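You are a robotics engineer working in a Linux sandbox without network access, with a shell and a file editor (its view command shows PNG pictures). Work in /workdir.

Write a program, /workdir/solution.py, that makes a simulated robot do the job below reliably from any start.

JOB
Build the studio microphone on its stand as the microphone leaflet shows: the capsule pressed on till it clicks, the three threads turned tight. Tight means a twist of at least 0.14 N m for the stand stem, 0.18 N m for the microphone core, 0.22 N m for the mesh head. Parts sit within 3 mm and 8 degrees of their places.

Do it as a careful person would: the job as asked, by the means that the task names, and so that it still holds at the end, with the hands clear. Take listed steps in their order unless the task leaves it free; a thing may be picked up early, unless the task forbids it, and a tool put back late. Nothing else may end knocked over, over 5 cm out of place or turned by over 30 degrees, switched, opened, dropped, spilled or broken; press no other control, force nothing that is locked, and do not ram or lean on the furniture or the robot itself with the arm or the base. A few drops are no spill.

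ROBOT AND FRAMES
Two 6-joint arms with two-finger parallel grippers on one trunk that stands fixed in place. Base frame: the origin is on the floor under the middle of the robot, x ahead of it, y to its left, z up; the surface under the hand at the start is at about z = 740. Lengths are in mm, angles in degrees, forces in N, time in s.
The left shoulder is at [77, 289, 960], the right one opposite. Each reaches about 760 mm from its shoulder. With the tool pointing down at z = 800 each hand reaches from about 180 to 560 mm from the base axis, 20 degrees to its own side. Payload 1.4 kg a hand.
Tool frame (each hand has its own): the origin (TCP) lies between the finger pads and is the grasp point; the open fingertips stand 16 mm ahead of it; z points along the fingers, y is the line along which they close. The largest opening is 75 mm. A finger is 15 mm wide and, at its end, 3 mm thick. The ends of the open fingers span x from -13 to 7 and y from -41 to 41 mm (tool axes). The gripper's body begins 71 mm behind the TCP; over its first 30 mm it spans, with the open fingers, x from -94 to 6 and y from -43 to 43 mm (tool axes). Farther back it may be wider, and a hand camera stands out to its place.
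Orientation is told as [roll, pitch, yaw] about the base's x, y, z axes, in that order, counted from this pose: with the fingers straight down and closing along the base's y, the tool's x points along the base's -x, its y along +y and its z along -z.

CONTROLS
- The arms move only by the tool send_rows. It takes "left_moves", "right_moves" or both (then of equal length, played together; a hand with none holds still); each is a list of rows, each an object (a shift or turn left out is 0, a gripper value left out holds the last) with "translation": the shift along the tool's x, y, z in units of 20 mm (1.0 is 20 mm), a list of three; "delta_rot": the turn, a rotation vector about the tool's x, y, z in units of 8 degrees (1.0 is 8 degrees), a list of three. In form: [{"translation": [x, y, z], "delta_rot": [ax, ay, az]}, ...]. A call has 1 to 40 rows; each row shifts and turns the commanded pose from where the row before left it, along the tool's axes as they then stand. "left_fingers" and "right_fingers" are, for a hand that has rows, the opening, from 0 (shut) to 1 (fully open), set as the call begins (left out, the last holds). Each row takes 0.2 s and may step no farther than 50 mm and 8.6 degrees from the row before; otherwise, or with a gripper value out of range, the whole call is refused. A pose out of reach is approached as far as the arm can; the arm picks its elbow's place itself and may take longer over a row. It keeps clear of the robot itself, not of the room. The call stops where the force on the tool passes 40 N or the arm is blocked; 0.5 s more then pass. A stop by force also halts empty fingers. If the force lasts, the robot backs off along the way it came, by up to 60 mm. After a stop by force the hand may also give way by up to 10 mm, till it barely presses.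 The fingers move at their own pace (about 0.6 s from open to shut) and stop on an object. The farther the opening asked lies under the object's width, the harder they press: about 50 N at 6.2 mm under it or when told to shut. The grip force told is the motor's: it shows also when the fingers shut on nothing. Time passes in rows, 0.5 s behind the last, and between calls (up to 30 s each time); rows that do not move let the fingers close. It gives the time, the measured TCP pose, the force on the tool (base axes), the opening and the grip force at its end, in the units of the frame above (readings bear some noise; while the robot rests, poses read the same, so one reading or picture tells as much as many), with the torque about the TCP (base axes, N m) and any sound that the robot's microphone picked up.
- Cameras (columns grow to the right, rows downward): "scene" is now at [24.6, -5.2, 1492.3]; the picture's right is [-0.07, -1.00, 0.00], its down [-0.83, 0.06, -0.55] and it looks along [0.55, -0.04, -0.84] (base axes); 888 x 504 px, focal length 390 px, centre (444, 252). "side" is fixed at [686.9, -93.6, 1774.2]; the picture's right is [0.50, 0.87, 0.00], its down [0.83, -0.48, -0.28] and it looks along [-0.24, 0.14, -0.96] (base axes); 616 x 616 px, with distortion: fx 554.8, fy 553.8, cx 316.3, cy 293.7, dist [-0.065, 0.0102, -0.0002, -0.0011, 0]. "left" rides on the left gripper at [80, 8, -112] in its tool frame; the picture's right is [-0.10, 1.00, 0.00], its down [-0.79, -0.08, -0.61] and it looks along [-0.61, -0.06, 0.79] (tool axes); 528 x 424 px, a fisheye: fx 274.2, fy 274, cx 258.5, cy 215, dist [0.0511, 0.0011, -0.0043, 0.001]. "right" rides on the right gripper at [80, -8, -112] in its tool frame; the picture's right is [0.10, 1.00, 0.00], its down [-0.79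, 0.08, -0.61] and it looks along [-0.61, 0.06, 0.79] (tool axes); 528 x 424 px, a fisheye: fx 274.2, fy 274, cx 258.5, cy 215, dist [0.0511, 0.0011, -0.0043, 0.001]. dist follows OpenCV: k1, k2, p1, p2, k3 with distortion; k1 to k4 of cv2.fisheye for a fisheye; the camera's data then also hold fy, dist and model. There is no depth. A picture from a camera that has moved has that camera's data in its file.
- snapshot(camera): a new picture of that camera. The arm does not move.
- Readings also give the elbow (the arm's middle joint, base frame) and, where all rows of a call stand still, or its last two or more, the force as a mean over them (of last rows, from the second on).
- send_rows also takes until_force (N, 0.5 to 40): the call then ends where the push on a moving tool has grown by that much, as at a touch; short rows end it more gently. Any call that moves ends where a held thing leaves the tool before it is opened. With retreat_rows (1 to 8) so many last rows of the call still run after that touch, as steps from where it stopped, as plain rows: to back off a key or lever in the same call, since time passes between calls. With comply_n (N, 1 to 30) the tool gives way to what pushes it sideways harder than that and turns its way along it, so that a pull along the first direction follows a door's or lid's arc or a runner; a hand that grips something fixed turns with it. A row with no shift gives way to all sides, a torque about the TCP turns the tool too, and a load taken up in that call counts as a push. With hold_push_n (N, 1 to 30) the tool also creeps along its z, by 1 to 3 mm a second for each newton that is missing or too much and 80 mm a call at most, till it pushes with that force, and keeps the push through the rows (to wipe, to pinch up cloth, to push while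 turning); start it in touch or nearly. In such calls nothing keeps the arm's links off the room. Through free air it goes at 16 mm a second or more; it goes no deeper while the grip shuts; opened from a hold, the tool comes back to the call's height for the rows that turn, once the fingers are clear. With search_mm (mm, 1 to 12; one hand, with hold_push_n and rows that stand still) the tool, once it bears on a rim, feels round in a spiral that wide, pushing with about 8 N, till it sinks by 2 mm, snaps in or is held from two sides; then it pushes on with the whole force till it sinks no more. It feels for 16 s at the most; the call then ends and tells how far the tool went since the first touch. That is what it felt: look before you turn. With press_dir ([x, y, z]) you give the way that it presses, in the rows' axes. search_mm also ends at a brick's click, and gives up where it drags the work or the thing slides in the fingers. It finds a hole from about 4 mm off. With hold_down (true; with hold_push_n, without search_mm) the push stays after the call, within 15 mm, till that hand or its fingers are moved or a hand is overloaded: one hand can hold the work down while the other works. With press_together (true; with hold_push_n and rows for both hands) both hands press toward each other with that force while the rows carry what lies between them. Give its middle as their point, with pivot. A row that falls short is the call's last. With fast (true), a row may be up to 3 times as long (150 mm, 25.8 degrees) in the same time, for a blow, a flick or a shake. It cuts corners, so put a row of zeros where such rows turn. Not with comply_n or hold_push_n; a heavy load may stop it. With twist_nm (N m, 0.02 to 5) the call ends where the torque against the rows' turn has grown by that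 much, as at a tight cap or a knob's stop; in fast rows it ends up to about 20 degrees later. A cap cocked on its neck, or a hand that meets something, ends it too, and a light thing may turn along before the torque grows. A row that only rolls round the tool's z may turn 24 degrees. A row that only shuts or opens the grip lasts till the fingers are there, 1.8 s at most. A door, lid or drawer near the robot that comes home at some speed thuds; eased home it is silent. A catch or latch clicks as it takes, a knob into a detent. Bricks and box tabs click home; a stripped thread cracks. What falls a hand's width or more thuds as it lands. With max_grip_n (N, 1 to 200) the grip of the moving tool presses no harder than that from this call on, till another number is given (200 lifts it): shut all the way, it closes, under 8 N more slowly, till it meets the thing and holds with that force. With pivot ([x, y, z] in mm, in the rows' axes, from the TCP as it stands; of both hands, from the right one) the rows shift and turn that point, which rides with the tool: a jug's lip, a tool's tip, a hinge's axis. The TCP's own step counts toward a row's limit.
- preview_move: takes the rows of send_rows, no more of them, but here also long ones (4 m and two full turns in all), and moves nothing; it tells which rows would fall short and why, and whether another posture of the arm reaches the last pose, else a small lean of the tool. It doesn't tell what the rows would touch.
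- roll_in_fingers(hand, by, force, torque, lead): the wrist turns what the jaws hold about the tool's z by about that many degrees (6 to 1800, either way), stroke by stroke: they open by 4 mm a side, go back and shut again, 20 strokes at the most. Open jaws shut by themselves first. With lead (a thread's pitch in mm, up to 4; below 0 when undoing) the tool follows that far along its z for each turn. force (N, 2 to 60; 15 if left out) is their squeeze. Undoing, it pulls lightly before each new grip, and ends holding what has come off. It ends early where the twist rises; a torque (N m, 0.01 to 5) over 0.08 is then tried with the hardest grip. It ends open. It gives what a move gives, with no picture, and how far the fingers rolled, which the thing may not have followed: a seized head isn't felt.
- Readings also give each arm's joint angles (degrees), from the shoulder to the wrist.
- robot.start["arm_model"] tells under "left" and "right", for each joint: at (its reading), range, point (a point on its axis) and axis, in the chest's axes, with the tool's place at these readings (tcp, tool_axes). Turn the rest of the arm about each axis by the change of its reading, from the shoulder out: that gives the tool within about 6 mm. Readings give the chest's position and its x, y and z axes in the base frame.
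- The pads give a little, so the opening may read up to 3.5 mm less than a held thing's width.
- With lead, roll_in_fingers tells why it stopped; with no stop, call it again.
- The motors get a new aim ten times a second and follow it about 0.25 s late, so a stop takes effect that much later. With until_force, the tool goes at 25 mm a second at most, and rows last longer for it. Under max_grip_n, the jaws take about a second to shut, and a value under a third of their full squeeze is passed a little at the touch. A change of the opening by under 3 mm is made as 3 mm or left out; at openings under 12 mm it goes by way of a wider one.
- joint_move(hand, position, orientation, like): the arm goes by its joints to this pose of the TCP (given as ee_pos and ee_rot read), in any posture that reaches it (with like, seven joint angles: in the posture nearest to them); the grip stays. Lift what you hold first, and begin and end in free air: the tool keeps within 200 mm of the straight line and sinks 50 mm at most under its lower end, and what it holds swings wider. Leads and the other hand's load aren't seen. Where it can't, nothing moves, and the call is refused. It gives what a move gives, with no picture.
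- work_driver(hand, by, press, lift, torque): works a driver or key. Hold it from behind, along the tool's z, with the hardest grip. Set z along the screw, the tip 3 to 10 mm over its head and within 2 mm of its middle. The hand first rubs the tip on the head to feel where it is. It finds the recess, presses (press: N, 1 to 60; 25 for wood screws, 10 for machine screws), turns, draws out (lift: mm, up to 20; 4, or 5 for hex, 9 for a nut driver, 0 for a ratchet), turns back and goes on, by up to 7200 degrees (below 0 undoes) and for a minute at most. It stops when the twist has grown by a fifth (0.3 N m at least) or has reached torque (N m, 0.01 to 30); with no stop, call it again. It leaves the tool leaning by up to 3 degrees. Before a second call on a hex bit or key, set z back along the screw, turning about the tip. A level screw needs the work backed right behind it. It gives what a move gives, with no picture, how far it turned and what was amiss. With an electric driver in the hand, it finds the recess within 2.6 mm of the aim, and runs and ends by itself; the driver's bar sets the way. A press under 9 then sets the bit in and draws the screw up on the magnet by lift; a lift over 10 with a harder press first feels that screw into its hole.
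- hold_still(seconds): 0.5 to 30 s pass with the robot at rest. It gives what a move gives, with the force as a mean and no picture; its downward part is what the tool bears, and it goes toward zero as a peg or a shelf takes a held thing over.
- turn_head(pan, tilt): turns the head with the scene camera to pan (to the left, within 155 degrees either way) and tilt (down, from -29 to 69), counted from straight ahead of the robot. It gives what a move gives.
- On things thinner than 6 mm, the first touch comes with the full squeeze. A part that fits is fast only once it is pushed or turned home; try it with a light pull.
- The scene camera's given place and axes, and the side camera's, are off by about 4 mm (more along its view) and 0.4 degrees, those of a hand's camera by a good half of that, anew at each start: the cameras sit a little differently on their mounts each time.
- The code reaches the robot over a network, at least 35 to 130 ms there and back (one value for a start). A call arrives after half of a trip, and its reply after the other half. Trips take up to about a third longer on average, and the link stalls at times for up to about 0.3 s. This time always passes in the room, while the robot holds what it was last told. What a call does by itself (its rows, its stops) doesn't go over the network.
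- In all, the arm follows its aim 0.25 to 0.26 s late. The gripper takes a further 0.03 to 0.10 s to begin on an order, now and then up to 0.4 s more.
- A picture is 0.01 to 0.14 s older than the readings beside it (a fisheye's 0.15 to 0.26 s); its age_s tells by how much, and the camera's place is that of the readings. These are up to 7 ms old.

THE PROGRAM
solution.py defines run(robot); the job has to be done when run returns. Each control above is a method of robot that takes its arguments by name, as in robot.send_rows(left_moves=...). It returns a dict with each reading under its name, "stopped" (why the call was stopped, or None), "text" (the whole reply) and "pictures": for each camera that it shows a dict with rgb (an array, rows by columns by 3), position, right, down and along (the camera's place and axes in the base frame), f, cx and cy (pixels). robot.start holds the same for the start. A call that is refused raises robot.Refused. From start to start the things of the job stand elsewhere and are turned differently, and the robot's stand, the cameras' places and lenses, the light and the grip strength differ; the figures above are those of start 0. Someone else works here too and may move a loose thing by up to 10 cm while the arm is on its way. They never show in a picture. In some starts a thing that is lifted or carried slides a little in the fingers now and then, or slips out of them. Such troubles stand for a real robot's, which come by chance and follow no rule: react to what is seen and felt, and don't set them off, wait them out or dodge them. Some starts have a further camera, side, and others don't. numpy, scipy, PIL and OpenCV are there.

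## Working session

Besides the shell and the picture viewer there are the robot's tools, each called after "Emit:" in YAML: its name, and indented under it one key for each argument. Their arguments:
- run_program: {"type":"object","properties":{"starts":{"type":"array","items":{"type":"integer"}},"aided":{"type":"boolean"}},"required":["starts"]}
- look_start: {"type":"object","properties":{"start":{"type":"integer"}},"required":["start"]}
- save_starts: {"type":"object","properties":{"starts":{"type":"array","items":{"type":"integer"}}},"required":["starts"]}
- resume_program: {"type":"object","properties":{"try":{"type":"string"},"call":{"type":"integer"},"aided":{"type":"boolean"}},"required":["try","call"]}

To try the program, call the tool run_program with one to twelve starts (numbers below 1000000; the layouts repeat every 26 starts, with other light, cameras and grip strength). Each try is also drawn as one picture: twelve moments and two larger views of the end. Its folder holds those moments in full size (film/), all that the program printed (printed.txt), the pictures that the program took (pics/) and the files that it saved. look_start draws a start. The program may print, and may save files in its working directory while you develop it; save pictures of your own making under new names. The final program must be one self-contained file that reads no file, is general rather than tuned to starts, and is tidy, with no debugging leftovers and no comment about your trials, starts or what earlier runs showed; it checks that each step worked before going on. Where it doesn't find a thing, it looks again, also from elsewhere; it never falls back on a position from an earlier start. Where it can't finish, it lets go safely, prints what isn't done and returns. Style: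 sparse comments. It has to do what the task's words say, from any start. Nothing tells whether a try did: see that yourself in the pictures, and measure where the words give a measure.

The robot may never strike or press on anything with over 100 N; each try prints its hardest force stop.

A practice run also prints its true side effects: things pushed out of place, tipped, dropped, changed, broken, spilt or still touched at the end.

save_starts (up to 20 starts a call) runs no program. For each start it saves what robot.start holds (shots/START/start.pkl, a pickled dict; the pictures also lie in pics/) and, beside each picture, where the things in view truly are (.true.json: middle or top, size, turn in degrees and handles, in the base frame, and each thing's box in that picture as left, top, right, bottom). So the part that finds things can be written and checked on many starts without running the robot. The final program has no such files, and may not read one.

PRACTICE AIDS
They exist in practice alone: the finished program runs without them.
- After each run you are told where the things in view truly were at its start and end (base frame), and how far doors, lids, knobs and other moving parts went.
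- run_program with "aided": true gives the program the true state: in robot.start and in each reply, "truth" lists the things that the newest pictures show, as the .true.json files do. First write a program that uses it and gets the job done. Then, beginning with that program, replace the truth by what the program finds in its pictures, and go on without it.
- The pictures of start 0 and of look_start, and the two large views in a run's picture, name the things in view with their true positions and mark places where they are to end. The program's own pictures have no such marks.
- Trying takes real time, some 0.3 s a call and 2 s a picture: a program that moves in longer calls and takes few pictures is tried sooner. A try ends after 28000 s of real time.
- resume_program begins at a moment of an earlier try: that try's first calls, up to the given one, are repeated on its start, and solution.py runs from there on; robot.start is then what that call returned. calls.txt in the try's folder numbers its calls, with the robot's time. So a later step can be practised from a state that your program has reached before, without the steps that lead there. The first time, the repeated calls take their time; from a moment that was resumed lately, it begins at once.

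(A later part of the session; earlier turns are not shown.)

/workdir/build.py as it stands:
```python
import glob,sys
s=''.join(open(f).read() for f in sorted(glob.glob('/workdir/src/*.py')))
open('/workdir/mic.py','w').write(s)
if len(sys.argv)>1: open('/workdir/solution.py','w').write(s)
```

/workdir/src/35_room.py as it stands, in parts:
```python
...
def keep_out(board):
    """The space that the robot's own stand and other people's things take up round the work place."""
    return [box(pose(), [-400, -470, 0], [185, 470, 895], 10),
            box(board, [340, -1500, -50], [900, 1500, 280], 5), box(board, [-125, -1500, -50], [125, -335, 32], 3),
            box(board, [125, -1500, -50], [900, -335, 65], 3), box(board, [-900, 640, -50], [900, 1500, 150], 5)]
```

```bash
cd /workdir; cat src/37_sight.py
```

```text
# ---------------------------------------------------------------- finding parts

# Where parts may lie, in the board's frame.
AREA_LOW, AREA_HIGH = np.array([-190.0, -340]), np.array([300.0, 600])
PLAIN_EDGE = 0.25
# Scores from which a find counts at all, and from which it needs no second view.
FAINT, CLEAR = 45, 130
Find = namedtuple("Find", "part pose score edges colour seen")


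def hidden(points, eye, solids):
    """Which points the solids hide from the eye."""
    steps = np.r_[1, 2.5, 5, 8, np.arange(12, 60, 6), np.arange(60, 300, 8)]
    rays = points[:, None] + np.minimum(steps, norm(eye - points)[:, None])[..., None] * unit(eye - points)[:, None]
    return clearance(rays, np.zeros(len(steps)), [solid._replace(pad=0) for solid in solids], 0.0) < -0.3


def colours_of(view):
    """Each pixel's colour in the terms of LOOKS."""
    log = view.log - view.white
    raw = np.log(view.rgb.mean(-1) + 14)
    grain = cv2.medianBlur(cv2.GaussianBlur(np.abs(raw - cv2.medianBlur(raw, 5)), (0, 0), 1.2), 3)
    return np.dstack([log[..., 0] - log[..., 1], log[..., 2] - log[..., 1], log.mean(-1),
                      np.log(grain + 0.02) - np.log(np.median(grain) + 0.02)])


def weigh_looks(view, board, solids):
    """Notes in the view, for each pixel and look, how much likelier its colour is with that look than on the ground."""
    colours, uv = colours_of(view), view.pixel_grid()
    width, count = np.array([0.035, 0.05, 0.2, 0.4]), np.array([64, 48, 18, 7])
    cells = np.clip((colours - [-0.5, -1.5, -2.2, -0.6]) / width, 0, count - 1).astype(int)
    cells = np.ravel_multi_index(tuple(np.moveaxis(cells, -1, 0)), count)
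    top, low, high = (carry(inverse(board), view.ground(uv, z))[..., :2] for z in (BOARD_Z, TABLE_Z, BOARD_Z + STAND_HEIGHT))
    far = norm(low - carry(inverse(board), [view.eye])[0, :2]) ** 2 + (view.eye[2] - TABLE_Z) ** 2
    blur = 1 + norm(view.eye - board[:3, 3]) / view.focal[0]
    stand = np.minimum(norm(top - STAND[:2]), norm(high - STAND[:2])) < STAND_RADIUS + blur
    green = (np.abs(top) < BOARD_HALF - blur).all(-1)
    rim = ~green & ((np.abs(top) < BOARD_HALF + blur).all(-1) | (np.abs(low) < BOARD_HALF + blur).all(-1))
    table = ~green & ~rim & ((low > AREA_LOW) & (low < AREA_HIGH)).all(-1)
    known = view.covered.copy()
    for solid in solids:
        if len(solid.half) == 3 or solid.half[0] < STAND_RADIUS:
            view.shade(known, corners(solid), 1)
    free, ground, rest = view.inside(uv, 1) & (known == 0), np.zeros(cells.shape), ~(green | rim | table)
    far[rest] = 1
    for zone, reach in ((green & ~stand, ~table), (table, ~green), (rim, 0.4 * rim), (stand, 4.0 * stand), (rest, rest)):
        tally = np.bincount(cells[zone & free], far[zone & free], count.prod()) / (far[zone & free].sum() + 1)
        density = gaussian_filter(tally.reshape(count), 0.7, truncate=3).ravel() / width.prod()
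        ground = np.maximum(ground, reach * density[cells])
    own = np.stack([(0.375 / np.array(spread) / (1 + ((colours - mean) / spread) ** 2 / 4) ** 2.5).prod(-1)
                    for mean, spread in LOOKS.values()], -1)
    odds = np.log(0.12 + 0.88 * own / (0.2 * ground + 0.1 * own.max(-1) + 0.003)[..., None])
    view.odds = np.float32(odds * free[..., None])


def edge_match(edges, uv, along):
    """How well the picture's edges run along these directions at the pixels uv."""
    x, y = np.moveaxis(unit(along), -1, 0)
    found = sample(edges, uv)
    return found[..., 0] * (y * y - x * x) - found[..., 1] * 2 * x * y


def colour_match(view, uv, looks):
    columns, rows = np.moveaxis(np.clip(uv + 0.5, 0, np.array(view.green.shape[::-1]) - 1).astype(int), -1, 0)
    return view.odds[rows, columns, looks]


def colour_weight(view, point):
    """What a square mm of colour counts against a mm of edge; edges blur first with distance."""
    return 0.005 + 0.022 * norm(point - view.eye) / view.focal[0]


def showing(part, eye, spacing):
    """Outline points, their pieces and lengths, then skin points, their looks and areas, that show to the eye."""
    points, pieces = part.outline(eye, spacing)
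    free = ~hidden(points, eye, part.solids(pose()))
    skin, normals, looks = part.skin
    areas = dot(normals, unit(eye - skin))
    bare = (areas > 0) & ~hidden(skin, eye, part.solids(pose()))
    return ((points[free], pieces[free], norm(np.cross(pieces, unit(eye - points)))[free]),
            (skin[bare], looks[bare], areas[bare]))


class Likeness:
    """How well poses of a part near T suit a view."""

    def __init__(self, view, part, T, solids, focus=None):
        self.view, self.balance = view, colour_weight(view, part.middle(T))
        spacing = max(1.5, 2.5 * norm(part.middle(T) - view.eye) / view.focal[0], part.radius / 10)
        outline, skin = showing(part, carry(inverse(T), [view.eye])[0], spacing)
        whole = outline[2].sum()
        (self.points, pieces, self.lengths), (self.skin, self.looks, self.areas) = (
            [values[view.inside(view.pixels(world), 3) & ~hidden(world, view.eye, solids)] for values in group]
            for group in (outline, skin) for world in [carry(T, group[0])])
        self.seen, world = self.lengths.sum() / whole, carry(T, self.points)
        self.along = view.pixels(world + 0.1 * rotate(T, pieces)) - view.pixels(world)
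        if focus is not None:
            self.lengths = self.lengths / (1 + (norm(world - focus) / 40) ** 2)

    def edges(self, poses):
        return edge_match(self.view.edges, self.view.pixels(carry(poses, self.points)), self.along) @ self.lengths

    def colour(self, poses):
        return colour_match(self.view, self.view.pixels(carry(poses, self.skin)), self.looks) @ self.areas

    def __call__(self, poses):
        return self.edges(poses) - PLAIN_EDGE * self.lengths.sum() + self.balance * self.colour(poses)


def climb(score_near, place, x, spread, rounds=9, count=120):
    """Finds the best pose by drawing ever closer samples round x. place turns parameters into poses."""
    draw, shape = np.random.default_rng(0), np.diag(np.square(spread, dtype=float))
    for k in range(rounds):
        if k % 3 == 0:
            score = score_near(place(x[None])[0])
        trials = np.vstack([x, draw.multivariate_normal(x, shape, count)])
        best = trials[np.argsort(-score(place(trials)))[:count // 8]]
        weights = np.linspace(1, 0.1, len(best)) ** 2
        shape = 0.25 * shape + 0.75 * np.einsum("n,ni,nj->ij", weights, best - x, best - x) / weights.sum()
        x = weights @ best / weights.sum()
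    return place(x[None])[0]


def judge(views, part, T, solids):
    terms = [Likeness(view, part, T, solids) for view in views]
    score, edges, colour, length, area = np.sum(
        [[term(T), term.edges(T), term.colour(T), term.lengths.sum(), term.areas.sum()] for term in terms], 0)
    return Find(part, T, score, edges / (length + 1), colour / (area + 1), max(term.seen for term in terms))


def fit_resting(views, part, T, board, solids, reach, rounds=9, count=96):
    """The part's resting pose near T that suits the views best."""
    def score_near(T):
        terms = [Likeness(view, part, T, solids) for view in views]
        return lambda poses: sum(term(poses) for term in terms)

    middle, axis = part.middle(T), T[:3, 2]
    leaning = abs(relief(carry(inverse(board), middle[None])[0, :2])[0]) < part.size
    upright = abs(axis[2]) > 0.6
    if upright and not leaning:
        axis, turns = Z * np.sign(axis[2]), [0, 0]
    elif upright:
        turns = [2.5 * reach, 2.5 * reach]
    else:
        turns = [2 * reach, 2.5 * reach if leaning else 1.5]
    pivots = np.array([X, Y] if upright else [Z, unit(np.cross(Z, axis))])

    def place(x):
        return part.rest(part.around(middle + x[:, :2] @ [X, Y], rotate(turn(x[:, 2:] @ pivots), axis)), board)

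    return judge(views, part, climb(score_near, place, np.zeros(4), [reach, reach] + turns, rounds, count), solids)


def fit_free(views, part, T, side, solids, spread, far):
    """The pose near T that suits the views best.

    Its six parameters are shifts along and turns about side, the line across that, and the part's axis.
    spread is how much each of them is in doubt, and far holds other values of them that are worth a try.
    """
    axis = T[:3, 2]
    across = unit(np.cross(axis, side))
    frame = pose(np.c_[np.cross(across, axis), across, axis], part.middle(T))

    def place(x):
        return frame @ pose(turn(x[:, 3:]), x[:, :3]) @ inverse(frame) @ T

    def score_near(near):
        def score(poses):
            x = step_between(pose(), inverse(frame) @ poses @ inverse(T) @ frame)
            return sum(term(poses) for term in terms) - 2 * np.log1p((x / (spread + 1e-3)) ** 2).sum(-1)

        terms = [Likeness(view, part, near, solids) for view in views]
        return score

    starts, merit = [np.zeros(6)], score_near(T)(place(far))
    for _ in range(3):
        starts.append(far[merit.argmax()])
        merit[norm((far - starts[-1]) / [3, 3, 3, 8, 8, 8]) < 1] = -np.inf
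    poses = [climb(score_near, place, x, np.minimum(spread, [1.2, 1.2, 1.2, 3, 3, 3])) for x in starts]
    return judge(views, part, max(poses, key=lambda found: score_near(found)(found)), solids)


def anchor(view, parts, solids, focus):
    """Shifts the camera across its sight till the view suits the parts' edges near focus. Gives the shift."""
    steps = np.c_[tuple(grid(*[np.arange(-4, 4.1, 0.2)] * 2))] @ axis_pose(focus, focus - view.eye)[:3, :2].T
    score = -2 * np.log1p(dot(steps, steps) / 2)
    for part in parts:
        others = [solid for other in parts if other is not part for solid in other.solids()]
        score = score + Likeness(view, part, part.pose, solids + others, focus).edges(shift(-steps) @ part.pose)
    view.T = shift(steps[score.argmax()]) @ view.T
    return steps[score.argmax()]


@cache
def sketches(part):
    """Evenly spread samples of what shows of a round part, and their weight, for each 10 degrees off its axis."""
    def thin(group, count):
        sums = np.cumsum(group[2])
        keep = np.searchsorted(sums, (np.arange(count) + 0.5) / count * sums[-1])
        return group[0][keep] - part.height / 2 * Z, group[1][keep], sums[-1] / count

    views = [showing(part, 300 * about(Y, angle)[:, 2] + part.height / 2 * Z, 1.5) for angle in np.arange(0.1, 181, 10)]
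    columns = map(np.array, zip(*[thin(outline, 40) + thin(skin, 16) for outline, skin in views]))
    return [np.float32(values) if values.dtype == float else values for values in columns]


def rough_scores(view, edges, part, middles, axes):
    """A quick likeness for many places of a round part's middle, each with its axis."""
    sight, uv = view.eye - middles, view.pixels(middles)
    aside = unit(np.cross(axes, sight) + 1e-6)
    frames = np.stack([np.cross(aside, axes), aside, axes], 1)
    spans = np.float32(np.dstack([view.pixels(middles[:, None] + frames) - uv[:, None],
                                  frames @ (sight / dot(sight, sight)[:, None])[..., None]]))
    rows = np.round(angle_between(axes, unit(sight)) / 10).astype(int)
    points, pieces, length, skin, looks, area = (values[rows] for values in sketches(part))
    points, skin = (np.float32(uv[:, None]) + q[..., :2] / (1 - q[..., 2:]) for q in (points @ spans, skin @ spans))
    lines, colours = edge_match(edges, points, pieces @ spans[..., :2]), colour_match(view, skin, looks)
    return (1.6 * lines - PLAIN_EDGE).sum(1) * length + colour_weight(view, middles) * colours.sum(1) * area


def likely_spots(view, part, board, solids, within):
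    """The spots (x, y in the board's frame) where the view shows most of the part's colours and most edges."""
    spots = np.c_[tuple(grid(*[np.arange(a, b, 4) for a, b in zip(AREA_LOW, AREA_HIGH)]))]
    centres = carry(board, np.c_[spots, level(spots) + min(part.radius, part.height / 2)])
    near = norm(centres - part.middle()) < within if within else norm(centres - view.eye) < view.range
    at = np.flatnonzero(near & view.inside(view.pixels(centres)))
    at = at[clearance(centres[at, None], np.zeros(1), solids) > 2]
    own = view.odds[..., np.unique(part.skin[2])].max(-1) + 2 * np.minimum(norm(view.edges), 1)
    out = np.vstack([np.zeros(3), heading(np.arange(0, 360, 45.0)) * 0.8 * part.radius])
    merit = sample(cv2.GaussianBlur(own, (0, 0), 1.5), view.pixels(centres[at, None] + out)).mean(1)
    return spots[at[np.argsort(-merit)[:1500]]]


def ways_to_lie(part, spots):
    """Middles and axes, in the board's frame, of the part at these spots: level, or tipped over the board's edge."""
    ways = heading(np.arange(0, 180 if part.either_way else 360, 10.0 if part.height > 70 else 15.0))
    axes = np.vstack([Z, -Z, ways if part.height > part.radius else ways[:0]])
    spots, axes = np.repeat(spots, len(axes), 0), np.tile(axes, (len(spots), 1))
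    beyond, out, above, below = relief(spots)
    extent = np.where(axes[:, 2] == 0, np.abs(dot(axes, out)) * part.height / 2, part.radius)
    tips = (beyond > -4) & (beyond < extent)
    angle = np.degrees(np.arcsin((above - below) / np.maximum(beyond + extent, 18)))
    axes = np.vstack([axes, rotate(turn(np.cross(Z, out[tips]) * angle[tips, None]), axes[tips])])
    floor = np.r_[np.where(beyond < 0, above, below), below[tips]]
    return np.c_[np.vstack([spots, spots[tips]]), floor - part.lowest(part.around(np.zeros(3), axes))], axes


def propose(view, part, board, solids, within):
    """Rough poses at which the view suits the part."""
    spots, found = likely_spots(view, part, board, solids, within), []
    if not len(spots):
        return found
    middles, axes = ways_to_lie(part, spots)
    middles, axes = carry(board, middles), axes @ board[:3, :3].T
    edges = cv2.GaussianBlur(view.edges, (0, 0), 1.3 * view.focal[0] / np.percentile(norm(middles - view.eye), 20))
    scores = np.concatenate([rough_scores(view, edges, part, middles[k:k + 4000], axes[k:k + 4000])
                             for k in range(0, len(axes), 4000)])
    while len(found) < (10 if part.height > part.radius else 4) and scores.max() > 0:
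        middle, axis = middles[scores.argmax()], axes[scores.argmax()]
        near = norm(middles - middle) < part.size / 2 + 4
        scores[near] *= np.where(axes[near] @ axis > 0.85, 0, 0.85)
        along = part.around(middle + np.outer(np.arange(-16, 17, 2), unit(view.eye - middle)), axis)
        found.append(along[np.abs(part.rest(along, board) - along)[:, 2, 3].argmin()])
    return found


def clashes(part, T, solids):
    inner = part.middle(T) + 0.75 * (carry(T, part.hull) - part.middle(T))
    return clearance(inner[None], np.zeros(1), [solid._replace(pad=0) for solid in solids])[0] < -1


def candidates(view, part, board, solids, within=None):
    """The few poses of the part that suit the view best: anywhere, or within this distance of its believed place."""
    def fit(starts, *effort):
        finds = [fit_resting([view], part, T, board, solids, *effort) for T in starts]
        return sorted((find for find in finds if not clashes(part, find.pose, solids)), key=lambda find: -find.score)

    starts = propose(view, part, board, solids, within) + [part.pose] * bool(within)
    starts = [find.pose for find in fit(starts, 2.5, 3, 96)[:5]]
    if starts and not part.either_way:
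        body = max(part.bands, key=lambda band: band.high - band.low)
        starts.append(starts[0] @ swing((body.low + body.high) / 2 * Z, X, 180))
    return fit(starts, 1.3, 6, 64)


def blanked(view, solids):
    """A copy of the view in which these solids give no evidence."""
    view, taken = copy(view), np.zeros_like(view.covered)
    for solid in solids:
        view.shade(taken, corners(solid), 2)
    view.odds, view.edges = (np.where(taken[..., None], 0, values) for values in (view.odds, view.edges))
    return view


def search(view, parts, board, solids):
    """Where the parts show in the view. Each place goes to the part that explains it best."""
    pending, chosen = {part: candidates(view, part, board, solids) for part in parts}, []
    while any(pending.values()):
        best = max((finds[0] for finds in pending.values() if finds), key=lambda find: find.score)
        part = best.part
        if best.score < FAINT:
            break
        if judge([view], part, best.pose, solids).score < 0.75 * best.score or clashes(part, best.pose, solids):
            pending[part] = candidates(view, part, board, solids)
        else:
            chosen.append(pending.pop(part)[0])
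            view, solids = blanked(view, part.solids(best.pose)), solids + part.solids(best.pose)
    return chosen


class Layout:
    """What is known of the board and the things on it, and the pictures taken since anything was moved."""

    def __init__(self, board):
        self.board, self.views = board, []
        self.base, *self.parts = make_parts()
        self.shield = self.parts[-1]
        self.base.pose, self.base.fitted, self.base.doubt = board @ shift(STAND), True, 1.5
        self.shield.pose, self.shield.doubt = board @ shift(HOLDER), 5

    def loose(self):
        return [part for part in self.parts[:-1] if not part.fitted and not part.held]

    def stack(self):
        return [part for part in [self.base] + self.parts if part.fitted]

    def seat(self, part, height=0.0):
        return self.base.pose @ part.seat @ shift(height * Z)

    def move_stack(self, motion):
        for part in self.stack():
            part.pose = motion @ part.pose

    def solids(self, *without):
        """The fixtures and all parts but the given ones."""
        parts = [part for part in [self.base] + self.parts if part.pose is not None and part not in without]
        return fixtures(self.board) + [solid for part in parts for solid in part.solids(pad=part.doubt)]

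    def note(self, view):
        weigh_looks(view, self.board, self.solids(*self.loose()) + view.screens)
        self.views = self.views[:1] + self.views[1:][-7:] + [view]

    def survey(self, view):
        """Places all loose parts by one picture from the head."""
        self.views = []
        self.note(view)
        for find in search(view, self.loose(), self.board, self.solids(*self.loose()) + view.screens):
            if find.score > CLEAR:
                find.part.pose, find.part.doubt = find.pose, 4

    def showing(self, part, T, count):
        """The nearest views that show the part at T."""
        views = [view for view in self.views if norm(part.middle(T) - view.eye) < view.range
                 and Likeness(view, part, T, self.solids(part)).seen > 0.5]
        return views[:1] + sorted(views[1:], key=lambda view: norm(part.middle(T) - view.eye))[:count - 1]

    def refit(self, part, T, reach):
        views = self.showing(part, T, 4)
        return fit_resting(views, part, T, self.board, self.solids(part), reach, 6, 64) if views else Find(part, T, 0, 0, 0, 0)

    def seek(self, part, shunned):
        """Places the part where the views agree on it best, away from the shunned solids."""
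        others = [solid for other in self.loose() if other is not part and other.pose is not None for solid in other.solids()]
        views, solids = self.views, self.solids(part) + shunned
        self.views = [blanked(view, others) for view in views]
        finds = [self.refit(part, find.pose, 2) for view in self.views
                 for find in candidates(view, part, self.board, solids + view.screens)[:3]]
        self.views, best = views, max(finds, key=lambda find: find.score, default=None)
        part.pose, part.doubt = best.pose if best and best.score > FAINT else None, 4

    def confirm(self, part, view):
        """Refines the part's pose and its neighbours' by a close view. False where the part isn't there."""
        self.note(view)
        solids = self.solids(part) + view.screens
        finds = candidates(view, part, self.board, solids, 25)
        if not finds:
            return False
        best = max((self.refit(part, T, 1.3) for T in [part.pose] + [find.pose for find in finds[:3]]),
                   key=lambda find: find.score)
        here = fit_resting([view], part, best.pose, self.board, solids, 0.8, 3, 64)
        if here.score < 0.5 * finds[0].score:
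            best = here = finds[0]
        if here.edges < 0.45 or here.colour < -1.1:
            return False
        turned = part.either_way and dot(best.pose[:3, 2], part.pose[:3, 2]) < 0
        part.pose, part.doubt = part.flipped(best.pose) if turned else best.pose, 0
        for other in self.loose():
            if other is not part and other.pose is not None and norm(other.middle() - part.middle()) < 150:
                find = self.refit(other, other.pose, 2)
                other.pose, other.doubt = find.pose, 1 if find.edges > 0.5 else 4
        return True
```

```bash
cd /workdir; cat src/20_camera.py; cat fake.py; cat lg.py; cat t42.py
```

```text
# ---------------------------------------------------------------- cameras

def sample(image, uv):
    flat = np.asarray(uv, np.float32).reshape(-1, 2)
    n = len(flat)
    rows = np.resize(flat, (max(1, -(-n // 1024)) * 1024, 2)).reshape(-1, 1024, 2)
    out = cv2.remap(image, rows, None, cv2.INTER_LINEAR, borderMode=cv2.BORDER_REPLICATE)
    return out.reshape((-1,) + image.shape[2:])[:n].reshape(uv.shape[:-1] + image.shape[2:])


class View:
    """A picture with its lens and the pose T of its camera (x right, y down, z along)."""

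    def __init__(self, picture):
        self.rgb = picture["rgb"].astype(np.float32)
        axes = np.array([picture["right"], picture["down"], picture["along"]]).T
        self.T = pose(Rotation.from_matrix(axes).as_matrix(), picture["position"])
        self.focal = np.array([picture["f"], picture.get("fy", picture["f"])])
        self.centre = np.array([picture["cx"], picture["cy"]]) - 0.5
        self.fisheye = list(picture["dist"]) if picture.get("model") == "fisheye" else None
        self.log = np.log(cv2.GaussianBlur(self.rgb, (0, 0), 0.8) + 6)
        self.green = self.log[..., 1] - self.log[..., 0]
        self.bright = self.log.mean(-1)
        self.covered = np.zeros(self.green.shape, np.uint8)
        self.range, self.screens, self.white = 520 if self.fisheye else 1300, [], None

    @cached_property
    def edges(self):
        """How sharply an edge stands out at each pixel, as a vector at twice the angle of its slope."""
        image = cv2.GaussianBlur(np.log(self.rgb + 25), (0, 0), 0.9)
        gy, gx = np.gradient(image - 0.65 * image.mean(-1, keepdims=True), axis=(0, 1))
        xx, yy, xy = dot(gx, gx), dot(gy, gy), dot(gx, gy)
        around = cv2.GaussianBlur(xx + yy, (0, 0), 3.5) + 2.5 * np.median(xx + yy)
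        return np.dstack([xx - yy, 2 * xy]) / (around + 0.3 * (xx + yy))[..., None]

    @property
    def eye(self):
        return self.T[:3, 3]

    def _stretch(self, angle):
        k, a = self.fisheye, angle * angle
        return 1 + a * (k[0] + a * (k[1] + a * (k[2] + a * k[3])))

    def lens(self, q):
        """Pixels of points given in the camera's axes."""
        if self.fisheye is None:
            return q[..., :2] / np.maximum(q[..., 2:], 1e-3) * self.focal + self.centre
        r = np.hypot(q[..., 0], q[..., 1]) + 1e-9
        angle = np.arctan2(r, q[..., 2])
        return q[..., :2] * (angle * self._stretch(angle) / r)[..., None] * self.focal + self.centre

    def pixels(self, points):
        return self.lens((points - self.eye) @ self.T[:3, :3])

    def rays(self, uv):
        xy = (uv - self.centre) / self.focal
        angle = r = norm(xy) + 1e-9
        if self.fisheye is None:
            angle = np.arctan(r)
        else:
            for _ in range(6):
                angle = r / self._stretch(angle)
        return np.concatenate([xy * (np.sin(angle) / r)[..., None], np.cos(angle)[..., None]], -1) @ self.T[:3, :3].T

    def ground(self, uv, z):
        d = self.rays(uv)
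        return self.eye + d * ((z - self.eye[2]) / np.minimum(d[..., 2], -1e-3))[..., None]

    def pixel_grid(self):
        h, w = self.green.shape
        return np.stack(np.meshgrid(np.arange(w, dtype=float), np.arange(h, dtype=float)), -1)

    def inside(self, uv, border=5):
        h, w = self.green.shape
        ok = (uv >= border).all(-1) & (uv[..., 0] < w - border) & (uv[..., 1] < h - border)
        ok &= sample(self.covered, uv) == 0
        return ok if self.fisheye is None else ok & (norm(uv - self.centre) < 305)

    def shade(self, mask, points, grow):
        """Marks in mask what a convex thing with these points covers."""
        points = points[dot(unit(points - self.eye), self.T[:3, 2]) > 0.2]
        if len(points) > 2:
            hull = cv2.convexHull(np.round(self.pixels(points)).astype(np.int32))
            cv2.fillConvexPoly(mask, hull, 255)
            cv2.polylines(mask, [hull], True, 255, 2 * grow + 1)

    def across(self, points, tangents, outward):
        """Pixels of edge points, with the picture's directions along and across each edge."""
        uv = self.pixels(points)
        along = unit(self.pixels(points + 0.1 * tangents) - uv)
        normal = along[:, ::-1] * [1, -1]
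        return uv, along, normal * np.where(dot(normal, self.pixels(points + 0.1 * outward) - uv) < 0, -1, 1)[:, None]

    @staticmethod
    def profiles(image, uv, along, normal, offsets):
        line = uv[:, None] + offsets[:, None] * normal[:, None]
        return sum(sample(image, line + k * along[:, None]) for k in (-1.5, 0, 1.5)) / 3

    def find_steps(self, image, floor, points, tangents, outward, reach):
        """Where image falls outward by most, from above floor, near each edge point."""
        uv, along, normal = self.across(points, tangents, outward)
        offsets = np.arange(-reach - 2, reach + 2.1, 0.5)
        level = self.profiles(image, uv, along, normal, offsets)
        fall = (level[:, :-8] - level[:, 8:]) * (level[:, :-8] > floor)
        uv = uv + offsets[4:-4][fall.argmax(1), None] * normal
        colour = self.profiles(self.rgb, uv, along, normal, np.arange(-3, 3.1, 0.25))
        first, last = colour[:, :3].mean(1)[:, None], colour[:, -3:].mean(1)[:, None]
        share = dot(colour - first, last - first) / (dot(last - first, last - first) + 1e-6)
        uv = uv + normal * np.clip(0.25 * (0.5 - np.clip(share, -0.2, 1.2))[:, 3:-3].sum(1), -2, 2)[:, None]
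        return uv, normal, (fall.max(1) > 0.1) & self.inside(uv)

    def locate(self, outline, image, floor, covariance):
        """Refines the camera's pose on known edges, and with eight unknowns also the place of the loose ones.

        Gives the step, its covariance, which edge points were matched and which are loose.
        """
        start, prior, step = self.T, np.linalg.inv(covariance), np.zeros(len(covariance))

        def project(points, loose, steps):
            slide = steps[..., 6:] @ np.eye(3)[:len(step) - 6]
            points = points + loose[:, None] * slide[..., None, :]
            return self.lens(carry(inverse(nudge(start, steps[..., :6])), points))

        points, _, _, loose = outline()
        seen = self.inside(self.pixels(points))
        if seen.sum() < 12:
            return step, covariance, np.zeros(len(points), bool), loose
        moved = project(points[seen], loose[seen], np.linalg.cholesky(covariance).T)
        doubt = np.percentile(np.sqrt(((moved - self.pixels(points[seen])) ** 2).sum((0, 2))), 70)
        for reach in [r for r in (32, 22, 14) if r < 3 * doubt] + [8, 5, 3, 3]:
            points, tangents, outward, loose = outline()
            slid = points + np.outer(loose, step[6:] @ np.eye(3)[:len(step) - 6])
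            uv, normal, ok = self.find_steps(image, floor, slid, tangents, outward, reach)

            def misses(steps):
                return dot(project(points, loose, steps) - uv, normal)

            step, info = robust_fit(misses, step, np.full(len(step), 0.01), prior, max(0.3, reach / 5 - 0.3), 0.3 * ok)
            self.T = nudge(start, step[:6])
        return step, np.linalg.inv(info), ok & (np.abs(misses(step)) < 0.8), loose


# ---------------------------------------------------------------- the work board

TABLE_Z, BOARD_Z = 740.0, 752.0
BOARD_HALF = np.array([135.0, 310.0])
# In the board's frame: the middle of the stand's base and of the shield's holder.
STAND, HOLDER = np.array([10.0, 0, 0]), np.array([70.0, -240, 0])
STAND_RADIUS, STAND_HEIGHT = 72.0, 14.0


def relief(xy):
    """The nearest step in the ground, at the board's rim or the stand's: how far beyond it these spots of the
    board's frame are, the way down it, and the levels above and below."""
    rim, out = np.abs(xy) - BOARD_HALF, xy - STAND[:2]
    stand = np.abs(norm(out) - STAND_RADIUS) < np.abs(rim.max(-1))
    way = np.where(stand[..., None], unit(out), np.eye(2)[rim.argmax(-1)] * np.sign(xy))
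    return (np.where(stand, norm(out) - STAND_RADIUS, rim.max(-1)), way @ [X, Y], stand * STAND_HEIGHT,
            ~stand * (TABLE_Z - BOARD_Z))


def level(xy):
    on_board = (np.abs(xy[..., 0]) < BOARD_HALF[0]) & (np.abs(xy[..., 1]) < BOARD_HALF[1])
    on_stand = (xy[..., 0] - STAND[0]) ** 2 + (xy[..., 1] - STAND[1]) ** 2 < STAND_RADIUS ** 2
    return on_stand * STAND_HEIGHT + ~on_board * (TABLE_Z - BOARD_Z)


def polyline(corners, spacing):
    """Points along a chain of corners, and the piece of line that each stands for."""
    pieces = []
    for a, b in zip(corners, corners[1:]):
        n = max(1, round(norm(b - a) / spacing))
        pieces.append((a + np.outer((np.arange(n) + 0.5) / n, b - a), np.tile((b - a) / n, (n, 1))))
    return joined(pieces)


def rectangle(half, spacing):
    signs = np.array([[1, 1, 0], [-1, 1, 0], [-1, -1, 0], [1, -1, 0], [1, 1, 0]])
    points, tangents = polyline(signs * np.r_[half, 0], spacing)
    return points, tangents, np.cross(tangents, Z)


def green_outline(board, base, eye):
    """The edges of the board's green top: its rim and, where its place is known, the stand base's outline."""
    points, tangents, outward = rectangle(BOARD_HALF, 8)
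    edges = [(carry(board, points), rotate(board, tangents), rotate(board, outward), np.zeros(len(points), bool))]
    if base is not None:
        out = heading(np.arange(0, 360, 4.0))
        facing = dot(out, eye - base - 72 * out)
        for side, (r, z, fillet) in ((facing > 15, (67.5, 5.3, 5.3)), (facing < -15, (68.5, 10, 4.4))):
            n = out[side]
            centres = base + r * n + z * Z
            bulge = unit((eye - centres)[:, 2:] * n - dot(eye - centres, n)[:, None] * Z)
            edges.append((centres + fillet * bulge, np.cross(Z, n), -bulge, np.ones(len(n), bool)))
    return joined(edges)


def board_colour(view, board):
    """The board's log colour in this picture, or None where too little of it shows."""
    x, y = grid(np.arange(-125, 126, 8.0), np.arange(-300, 301, 8.0))
    uv = view.pixels(carry(board, np.c_[x, y, 0 * x]))
    colours = sample(view.log, uv[view.inside(uv)])
    green = colours[:, 1] - colours[:, 0]
    if len(green) < 30 or np.percentile(green, 90) < 0.1:
        return None
    colours = colours[green > np.percentile(green, 90) - 0.08]
    return np.median(colours - colours.mean(1)[:, None], 0) + np.percentile(colours.mean(1), 65)


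def locate_on_board(view, board, base, covariance):
    colour = board_colour(view, board)
    floor = np.inf if colour is None else colour[1] - colour[0] - 0.16
    return view.locate(lambda: green_outline(board, base, view.eye), view.green, floor, covariance)


def find_board(view):
    """The pose of the middle of the board's top in the head camera's picture, or None."""
    place = view.ground(view.pixel_grid(), BOARD_Z)
    near = (np.abs(place[..., 0] - 500) < 350) & (np.abs(place[..., 1]) < 650)
    green = cv2.medianBlur(view.green, 5)
    mask = near & (green > np.percentile(green[near], 95) - 0.13)
    count, labels, stats, _ = cv2.connectedComponentsWithStats(
        cv2.morphologyEx(mask.astype(np.uint8), cv2.MORPH_OPEN, np.ones((3, 3))))
    if count < 2:
        return None
    top = place[labels == 1 + stats[1:, cv2.CC_STAT_AREA].argmax()]
    middle, size, yaw = cv2.minAreaRect(top[:, :2].astype(np.float32))
    if np.abs(np.sort(size) - 2 * BOARD_HALF).max() > 45:
        return None
    yaw = (yaw + (90 if size[0] > size[1] else 0) + 90) % 180 - 90
    board = pose(about(Z, yaw), [*middle, BOARD_Z])
    told = view.T
    if locate_on_board(view, board, None, np.diag([8, 8, 5, 0.4, 0.4, 1.0]) ** 2)[2].sum() < 90:
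        return None
    seen = told @ inverse(view.T) @ board
    flat = pose(about(Z, bearing(seen[:3, 0])), [*seen[:2, 3], BOARD_Z])
    view.T = flat @ inverse(board) @ view.T
    return flat
"""Planning-only dry run with perfect kinematics and stubbed vision."""
from dev import *
import mic,json,glob,traceback,multiprocessing as mp,os
def layout_truth(s):
    tr={}
    for f in glob.glob('/workdir/shots/%d/pics/*.true.json'%s): tr.update({t['name']:t for t in json.load(open(f))['things']})
    return tr
class Refused(Exception): pass
class Fake:
    Refused=Refused
    def __init__(s,n):
        s.start=pickle.load(open('/workdir/shots/%d/start.pkl'%n,'rb')); s.T={}; s.w={'left':75,'right':75}; s.t=0; s.width=0; s.calls=0
        for h in s.w: s.T[h]=pose(Rotation.from_euler("xyz",s.start[h+"_ee_rot"],degrees=True).as_matrix()@TOOL_DOWN,s.start[h+'_ee_pos'])
    def reply(s):
        r={'stopped':None,'heard':'snap','time':s.t}; s.calls+=1
        for h,T in s.T.items(): r[h+'_ee_pos']=T[:3,3]; r[h+'_ee_rot']=Rotation.from_matrix(T[:3,:3]@TOOL_DOWN).as_euler('xyz',degrees=True); r[h+'_gripper_width']=s.w[h]
        return r
    def joint_move(s,hand,position,orientation): s.T[hand]=pose(TOOL_DOWN,position); s.t+=1; return s.reply()
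    def send_rows(s,**k):
        for h in s.T:
            for row in k.get(h+'_moves',[]):
                assert norm(np.array(row['translation']))<=2.5 and norm(np.array(row['delta_rot']))<=8.6/8
                s.T[h]=s.T[h]@pose(turn(np.array(row['delta_rot'])*8),np.array(row['translation'])*20); s.t+=.2
            if h+'_fingers' in k: s.w[h]=k[h+'_fingers']*75 or s.width-1
        s.t+=.6; return s.reply()
mic.FRICTION=np.zeros(6)+1e-9
class Dry(Assembly):
    def begin(s):
        for a in s.arms: a.go_home()
        s.layout=L=Layout(s.board)
        for p in L.parts[:-1]: p.pose=p.rest(s.poses[p.name](p)[None],s.board)[0]; p.doubt=1
        L.confirm=lambda p,v:setattr(p,'doubt',0) or True; L.note=lambda v:None; L.base.doubt=.5
        s.sweep(2)
    def survey(s):
        for a in s.arms: s.park(a)
        for p in s.layout.loose():
            if p.pose is None: raise RuntimeError('lost '+p.name)
    def look(s,a): return None
    def watch(s,*a): return None,None
    def gauge(s,arm): return arm.held_pose
    def face(s,arm,*a,**k):
        ok=Assembly.face(s,arm,*a,**k)
        if not ok: s.txt+=' NOFACE'
        return ok
    def inspect(s,arm,part):
        s.attend(arm,part,part.height/2); part.pose=s.layout.seat(part); return 0,0
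    def stroke(s,arm,part,way,pace):
        arm.effort=lambda:np.r_[0,0,0,0,0,-.5*(part.turned>1085)]
        if part.turned==0: s.txt+=' S%.0f'%(len(way)*2.5)
        return Assembly.stroke(s,arm,part,way,pace)
    def pick(s,part,m):
        s.txt+=' %s%.0f/%.0f'%(m.arm.side[0],m.grip.lean,m.grip.width)+('' if m.target is None else '>%s'%'LU'[int(m.target[2,2]>.9)])
        return Assembly.pick(s,part,m)
    def fit(s,part,f):
        s.txt+='\n   '+part.name.split()[-1]+':'; t=time.process_time()
        try: Assembly.fit(s,part,f)
        except Trouble as e:
            s.txt+=' FAILED'; part.pose=s.layout.seat(part); part.fitted=True
        s.txt+=' (%.0fs)'%(time.process_time()-t)
    def withdraw(s):
        if sys.exc_info()[0]: s.txt+=' [%s @%s]'%(sys.exc_info()[1],'<'.join(f.name for f in traceback.extract_tb(sys.exc_info()[2])[::-1][:4]))
        Assembly.withdraw(s)
_sq=Arm.squeeze
def sq(a,f,w): a.robot.width=w; _sq(a,f,w)
Arm.squeeze=sq
Arm.lean=lambda a,q,f,t=0:np.zeros(6)
mic.print=lambda *a:None
def make(n,jit=0):
    rng=np.random.default_rng(n); tr=layout_truth(n%26); J=Dry(Fake(n%26)); J.txt=''
    J.board=shift(np.round(np.array(tr['pop shield']['centre'])+[-72,240,0],-1)*[1,1,0]+[0,0,752])
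    J.poses={k:(lambda p,k=k,sg=rng.choice([1,-1]):truth_pose(p,tr[NAMES[k]],sg,J.board)) for k in NAMES}
    for a in J.arms: a.model.x[:9]=rng.normal(size=9)*a.model.SPREAD[:9]*.8
    return J
def one(a):
    n,only=a; J=make(n)
    try:
        if only:
            J.begin(); steps=J.screw,J.seat_down,J.screw,J.seat_down,J.seat_down,J.press,J.screw,J.seat_down
            for p,f in zip(J.layout.parts,steps):
                if p.name.split()[-1] in only: J.survey(); J.fit(p,f)
                else: p.pose=J.layout.seat(p); p.fitted=True
        else: J.build([])
        J.withdraw()
    except Trouble as e: J.txt+=' END[%s]'%e
    except Exception: J.txt+=traceback.format_exc()[-500:]
    return '== %d base %s t%.0f'%(n,J.layout.base.pose[:2,3],J.robot.t)+J.txt.replace('\n   ',' | ')
if __name__=='__main__':
    with mp.Pool(2) as P:
        for r in P.imap(one,[(n,sys.argv[2:]) for n in eval(sys.argv[1])]): print(r,flush=True)
import sys,re,glob
# condensed log view: lg.py run start [from [to]]
f=glob.glob(f'runs/{int(sys.argv[1]):03d}_start{sys.argv[2]}/log.txt')[0]
lo=int(sys.argv[3]) if len(sys.argv)>3 else 0; hi=int(sys.argv[4]) if len(sys.argv)>4 else 10**9
out=[]
for l in open(f):
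    w=l.split()
    if not w or not w[0].isdigit(): print(l.rstrip()[:200]); continue
    if not lo<=int(w[0])<=hi: continue
    l=' '.join([w[0],w[1]]+w[3:]).replace('[ ','[').replace('microphone ','').replace('stand ','').replace('rubber ','')
    if len(sys.argv)<=3:
        if w[3] in('fit','lowered','confirm','took','lower') and 'False' not in l: continue
        if w[3]=='survey' and len(w)==4: continue
        if w[3]=='stroke': print('|',w[5],w[7][0],w[9],end=' '); continue
    print(l[:260])
from data import *
V=[]
for r,pos in (('013_start11',[385,134,930]),('013_start25',[323,-197,925])):
    d=pickle.load(open('runs/%s/log.pkl'%r,'rb'))
    l=min((l for l in d['log'] if 'pic' in l),key=lambda l:norm(np.array(l['pic']['position'])-pos)); V.append(view(l))
D=pickle.load(open('runs/038_start13/dump.pkl','rb'))
for pos in ([499,-182,1042],[469,-191,1094]):
    w=min((v for d in D for v in d['views']),key=lambda v:norm(np.array(v['raw']['position'])-pos)); v=View(w['raw']); v.T=w['T0']; V.append(v)
ims=[]
# unwarp onto plane x=150
for v in V:
    y,z=np.meshgrid(np.arange(-400,400,1.5),np.arange(1000,700,-1.)); 
    for X0 in (130,):
        P=np.stack([0*y+X0,y,z],-1); uv=v.pixels(P).astype(np.float32)
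        im=cv2.remap(v.rgb,uv,None,cv2.INTER_LINEAR); im=(255*(im.clip(0,255)/255)**.45)[...,::-1].astype(np.uint8).copy()
        for zz in range(720,1000,20): cv2.putText(im,str(zz),(0,1000-zz+4),0,.35,(0,255,255)); cv2.line(im,(24,1000-zz),(34,1000-zz),(0,255,255)); cv2.line(im,(260,1000-zz),(266,1000-zz),(0,255,255))
        cv2.putText(im,str(v.eye.round()),(300,12),0,.45,(0,255,255)); ims.append(im)
sheet(ims,'pics/a.png',2)
```

```bash
cd /workdir; ls runs | tr '\n' ' '; sed -i "s/,('013_start25',\[323,-197,925\]))/,)/" t42.py; python3 t42.py; cat data.py | head -60
```

```text
003_start0 004_start0 005_start2 006_start2 007_start1 007_start12 007_start21 008_start11 008_start2 008_start3 008_start4 008_start6 008_start7 008_start8 008_start9 009_start6 010_start8 011_start8 012_start0 012_start3 013_start1 013_start11 013_start13 013_start14 013_start18 013_start2 013_start20 013_start21 013_start25 013_start4 013_start41 013_start5 014_start3 014_start6 015_start6 016_start6 017_start6 018_start6 019_start6 020_start6 021_start6 022_start6 023_start6 024_start6 025_start6 026_start6 027_start6 028_start6 029_start6 030_start6 031_start6 032_start6 033_start1 033_start2 033_start4 033_start6 034_start6 035_start3 035_start6 036_start3 037_start3 037_start7 038_start0 038_start13 038_start3 038_start8 from dev import *
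import glob
def load():
    out=[]
    for f in sorted(glob.glob('/workdir/runs/01[23]_start*/log.pkl')):
        d=pickle.load(open(f,'rb')); d['s']=int(f.split('start')[1].split('/')[0]); out.append(d)
    return out
def view(l):
    v=View(l['pic']); v.T=l['T'].copy(); return v
def crop(v,c,mm,size=300,draw=None):
    """virtual pinhole looking at c, up = world z"""
    z=unit(c-v.eye); x=unit(np.cross(z,Z)); y=np.cross(z,x)
    g=(np.arange(size)-size/2+.5)*mm/size
    P=c+g[None,:,None]*x+g[:,None,None]*y
    uv=v.pixels(P).astype(np.float32)
    im=cv2.remap(v.rgb,uv,None,cv2.INTER_CUBIC).clip(0,255)
    im=(255*(im/255)**.8)[...,::-1].astype(np.uint8).copy()
    def px(p):
        d=p-v.eye; p=v.eye+d*(norm(c-v.eye)/dot(d,z))[...,None]
        return np.stack([dot(p-c,x),dot(p-c,y)],-1)*size/mm+size/2-.5
    return im,px
def sheet(ims,out,cols):
    ims=list(ims)
    while len(ims)%cols: ims.append(np.zeros_like(ims[0]))
    cv2.imwrite(out,np.vstack([np.hstack(ims[i:i+cols]) for i in range(0,len(ims),cols)]))
```

View /workdir/pics/a.png

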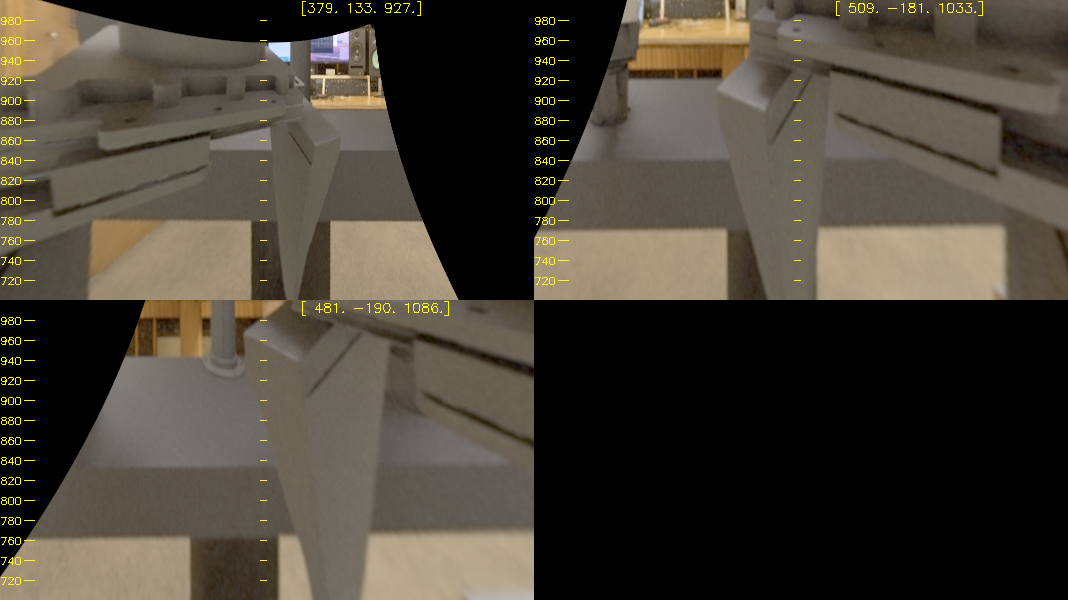

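```bash
cd /workdir; sed -i 's/box(pose(), \[-400, -470, 0\], \[185, 470, 895\], 10)/box(pose(), [-400, -470, 0], [172, 470, 866], 8)/' src/35_room.py; python3 build.py; export OMP_NUM_THREADS=1 OPENBLAS_NUM_THREADS=1; time python3 fake.py 'range(26)' 2>&1 | cut -c1-420
```

```text
== 0 base [480. -70.] t1042 | stem: l60/24 S212 (2s) | damper: r20/34 (1s) | core: l-50/35>U l40/35 S212 (6s) | sleeve: l-50/44>U r30/44 (8s) | ring: l30/46 (1s) | capsule: r40/25 (2s) | head: r20/45 S152 (2s) | shield: r70/12 (3s)
== 1 base [480.  30.] t1017 | stem: l-80/24>L r60/24 S212 (6s) | damper: l20/34 (1s) | core: l60/35 S212 (2s) | sleeve: l30/44 (2s) | ring: l30/46 (1s) | capsule: l20/25 (2s) | head: r40/45 S132 (2s) | shield: r70/12 (3s)
== 2 base [430.  30.] t972 | stem: l-80/24>L r60/24 S222 (8s) | damper: r50/34 (1s) | core: l60/35 S222 (3s) | sleeve: l20/44 (2s) | ring: r20/46 (1s) | capsule: l20/25 (2s) | head: l50/45 S222 (3s) | shield: r70/12 (5s)
== 3 base [530.  30.] t1140 | stem: l-90/24>L l60/24 S112 (5s) | damper: l50/34 (1s) | core: l60/35 S112 (2s) | sleeve: r40/44 (2s) | ring: l50/46 (1s) | capsule: r50/25 (2s) | head: r130/45>L l60/45 S112 (10s) | shield: r70/12 (3s)
== 4 base [480.  30.] t1038 | stem: l-90/24>L l60/24 S222 (6s) | damper: r30/34 (1s) | core: l-100/35>L l60/35 S222 (4s) | sleeve: r40/44 (1s) | ring: l20/46 (1s) | capsule: r50/25 (2s) | head: l30/45 S132 (2s) | shield: r70/12 (3s)
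== 5 base [480. -70.] t1016 | stem: l60/24 S222 (2s) | damper: r20/34 (1s) | core: r130/35>L l60/35 S222 (5s) | sleeve: l-50/44>U r30/44 (8s) | ring: r20/46 (1s) | capsule: r20/25 (2s) | head: r30/45 S152 (2s) | shield: r70/12 (3s)
== 6 base [430.  30.] t1007 | stem: l-80/24>L r60/24 S222 (7s) | damper: l20/34 (1s) | core: l-70/35>L r60/35 S222 (7s) | sleeve: l20/44 (1s) | ring: r40/46 (2s) | capsule: l50/25 (3s) | head: r30/45 S222 (2s) | shield: r70/12 (5s)
== 7 base [430. -20.] t1038 | stem: l50/24 S222 (2s) | damper: l20/34 (1s) | core: l60/35 S222 (3s) | sleeve: l30/44 (2s) | ring: r10/46>U l20/46 [the trim ring can't be lined up in this grip @line_up<put_on<fit] l20/46 (5s) | capsule: r20/25 (2s) | head: r30/45 S152 (2s) | shield: r70/12 (5s)
== 8 base [480.  30.] t1066 | stem: l100/24>L l60/24 S212 (6s) | damper: l20/34 (1s) | core: l-60/35>L r60/35 S202 (6s) | sleeve: l30/44 (1s) | ring: l50/46 (1s) | capsule: r50/25 (2s) | head: r40/45 S132 (2s) | shield: r70/12 (3s)
== 9 base [530.  80.] t1009 | stem: l60/24 S212 (1s) | damper: l20/34 (1s) | core: l60/35 S142 (2s) | sleeve: l30/44 (1s) | ring: r50/46 (1s) | capsule: r50/25 (2s) | head: l40/45 S122 (1s) | shield: r70/12 (3s)
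== 10 base [ 530. -120.] t892 | stem: l-50/24>U r40/24 S212 (5s) | damper: r20/34 (1s) | core: l60/35 S142 (2s) | sleeve: r30/44 (1s) | ring: l50/46 (1s) | capsule: r50/25 (2s) | head: r40/45 [the right hand has no free way @route<travel<hover<pick] r40/45 [the right hand has no free way @route<travel<hover<pick] r40/45 [the right hand has no free way @route<travel<hover<pick] r40/45 [the right hand has no free way @
== 11 base [430. -20.] t975 | stem: l60/24 S212 (2s) | damper: r50/34 (1s) | core: l60/35 S212 (3s) | sleeve: l30/44 (1s) | ring: r40/46 (1s) | capsule: r20/25 (2s) | head: r30/45 S182 (2s) | shield: r70/12 (5s)
== 12 base [480. -20.] t1008 | stem: l110/24>L l60/24 S222 (6s) | damper: r20/34 (1s) | core: l60/44 S162 (4s) | sleeve: l30/44 (1s) | ring: r20/46 (1s) | capsule: r50/25 (2s) | head: r40/45 S122 (2s) | shield: r70/12 (3s)
== 13 base [ 430. -120.] t1028 | stem: l-80/24>L r60/24 S222 (6s) | damper: r60/34 (1s) | core: r-60/35>L l60/35 S222 (6s) | sleeve: r20/44 (1s) | ring: r50/46 (1s) | capsule: r20/25 (2s) | head: r-70/45>L l60/45 S222 (9s) | shield: r70/12 (5s)
== 14 base [ 530. -120.] t1009 | stem: l60/24 S212 (2s) | damper: l50/34 (1s) | core: l60/35 S212 (2s) | sleeve: r40/44 (1s) | ring: r20/46 (1s) | capsule: r20/25 (2s) | head: r50/45 S132 (2s) | shield: r70/12 (3s)
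== 15 base [480.  80.] t1057 | stem: l100/24>L l60/24 S212 (7s) | damper: l20/34 (1s) | core: l60/35 S212 (2s) | sleeve: l-50/44>L r60/44 (9s) | ring: l20/46 (1s) | capsule: l50/25 (4s) | head: l30/45 S172 (2s) | shield: r70/12 (3s)
== 16 base [430. -70.] t947 | stem: r-90/24>L r60/24 S222 (6s) | damper: l30/34 (1s) | core: l60/44 S222 (4s) | sleeve: l30/44 (1s) | ring: r20/46 (2s) | capsule: r20/25 (2s) | head: r40/45 S222 (2s) | shield: r70/12 (5s)
== 17 base [480.  30.] t1011 | stem: l-80/24>L r60/24 S222 (8s) | damper: l20/34 (1s) | core: l110/35>L l60/35 S222 (5s) | sleeve: l30/44 (1s) | ring: l50/46 (1s) | capsule: r50/25 (2s) | head: l30/45 S142 (2s) | shield: r70/12 (3s)
== 18 base [530. -20.] t1089 | stem: l100/24>L l60/24 S132 (4s) | damper: l50/34 (1s) | core: l60/35 S122 (2s) | sleeve: r40/44 (2s) | ring: r50/46 (1s) | capsule: r50/25 (2s) | head: r50/45 S112 (2s) | shield: r70/12 (3s)
== 19 base [580. -70.] t1143 | stem: l-90/24>L l60/24 S122 (4s) | damper: r50/34 (1s) | core: l60/35 S102 (2s) | sleeve: l50/44 (1s) | ring: r50/46 (1s) | capsule: r50/25 (2s) | head: r60/45 S92 (2s) | shield: r70/12 (3s)
== 20 base [ 530. -120.] t1023 | stem: r60/24 S212 (3s) | damper: r20/34 (1s) | core: r60/35 S152 (2s) | sleeve: r30/44 (1s) | ring: r50/46 (1s) | capsule: r50/25 (2s) | head: r60/45 S132 (2s) | shield: r70/12 (4s)
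== 21 base [530. -70.] t1024 | stem: l-40/24>U l40/24 S212 (4s) | damper: r20/34 (1s) | core: l60/35 S122 (2s) | sleeve: l50/44 (1s) | ring: l50/46 (1s) | capsule: [no grip on the capsule leads to its place @plan_move<fetch<put_on<fit] [no grip on the capsule leads to its place @plan_move<fetch<put_on<fit] [no grip on the capsule leads to its place @plan_move<fetch<put_on<fit] [no grip on the capsule leads to its pla
== 22 base [480. -70.] t996 | stem: r100/24>L r60/24 S212 (6s) | damper: l50/34 (1s) | core: l60/35 S212 (2s) | sleeve: r20/44 (2s) | ring: r20/46 (1s) | capsule: r20/25 (2s) | head: r40/45 S152 (2s) | shield: r70/12 (4s)
== 23 base [480.  30.] t980 | stem: l60/24 S212 (4s) | damper: r50/34 (1s) | core: l60/44 S212 (5s) | sleeve: l30/44 (1s) | ring: l50/46 (2s) | capsule: [no grip on the capsule leads to its place @plan_move<fetch<put_on<fit] [no grip on the capsule leads to its place @plan_move<fetch<put_on<fit] [no grip on the capsule leads to its place @plan_move<fetch<put_on<fit] [no grip on the capsule leads to its place @plan_mo
== 24 base [480. -20.] t1064 | stem: l100/24>L l60/24 S222 (5s) | damper: l20/34 (2s) | core: l60/35 S142 (3s) | sleeve: r30/44 (2s) | ring: l30/46 (1s) | capsule: r30/25 (2s) | head: l40/45 S122 (2s) | shield: r70/12 (3s)
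== 25 base [430.  30.] t954 | stem: l60/24 S222 (2s) | damper: l0/34 (1s) | core: l60/35 S222 (3s) | sleeve: l120/44>L l60/44 (10s) | ring: l40/46 (2s) | capsule: r40/25 (3s) | head: r40/45 S222 (3s) | shield: r70/12 (6s)
real	5m53.272s
user	10m41.903s
sys	0m31.650s
```

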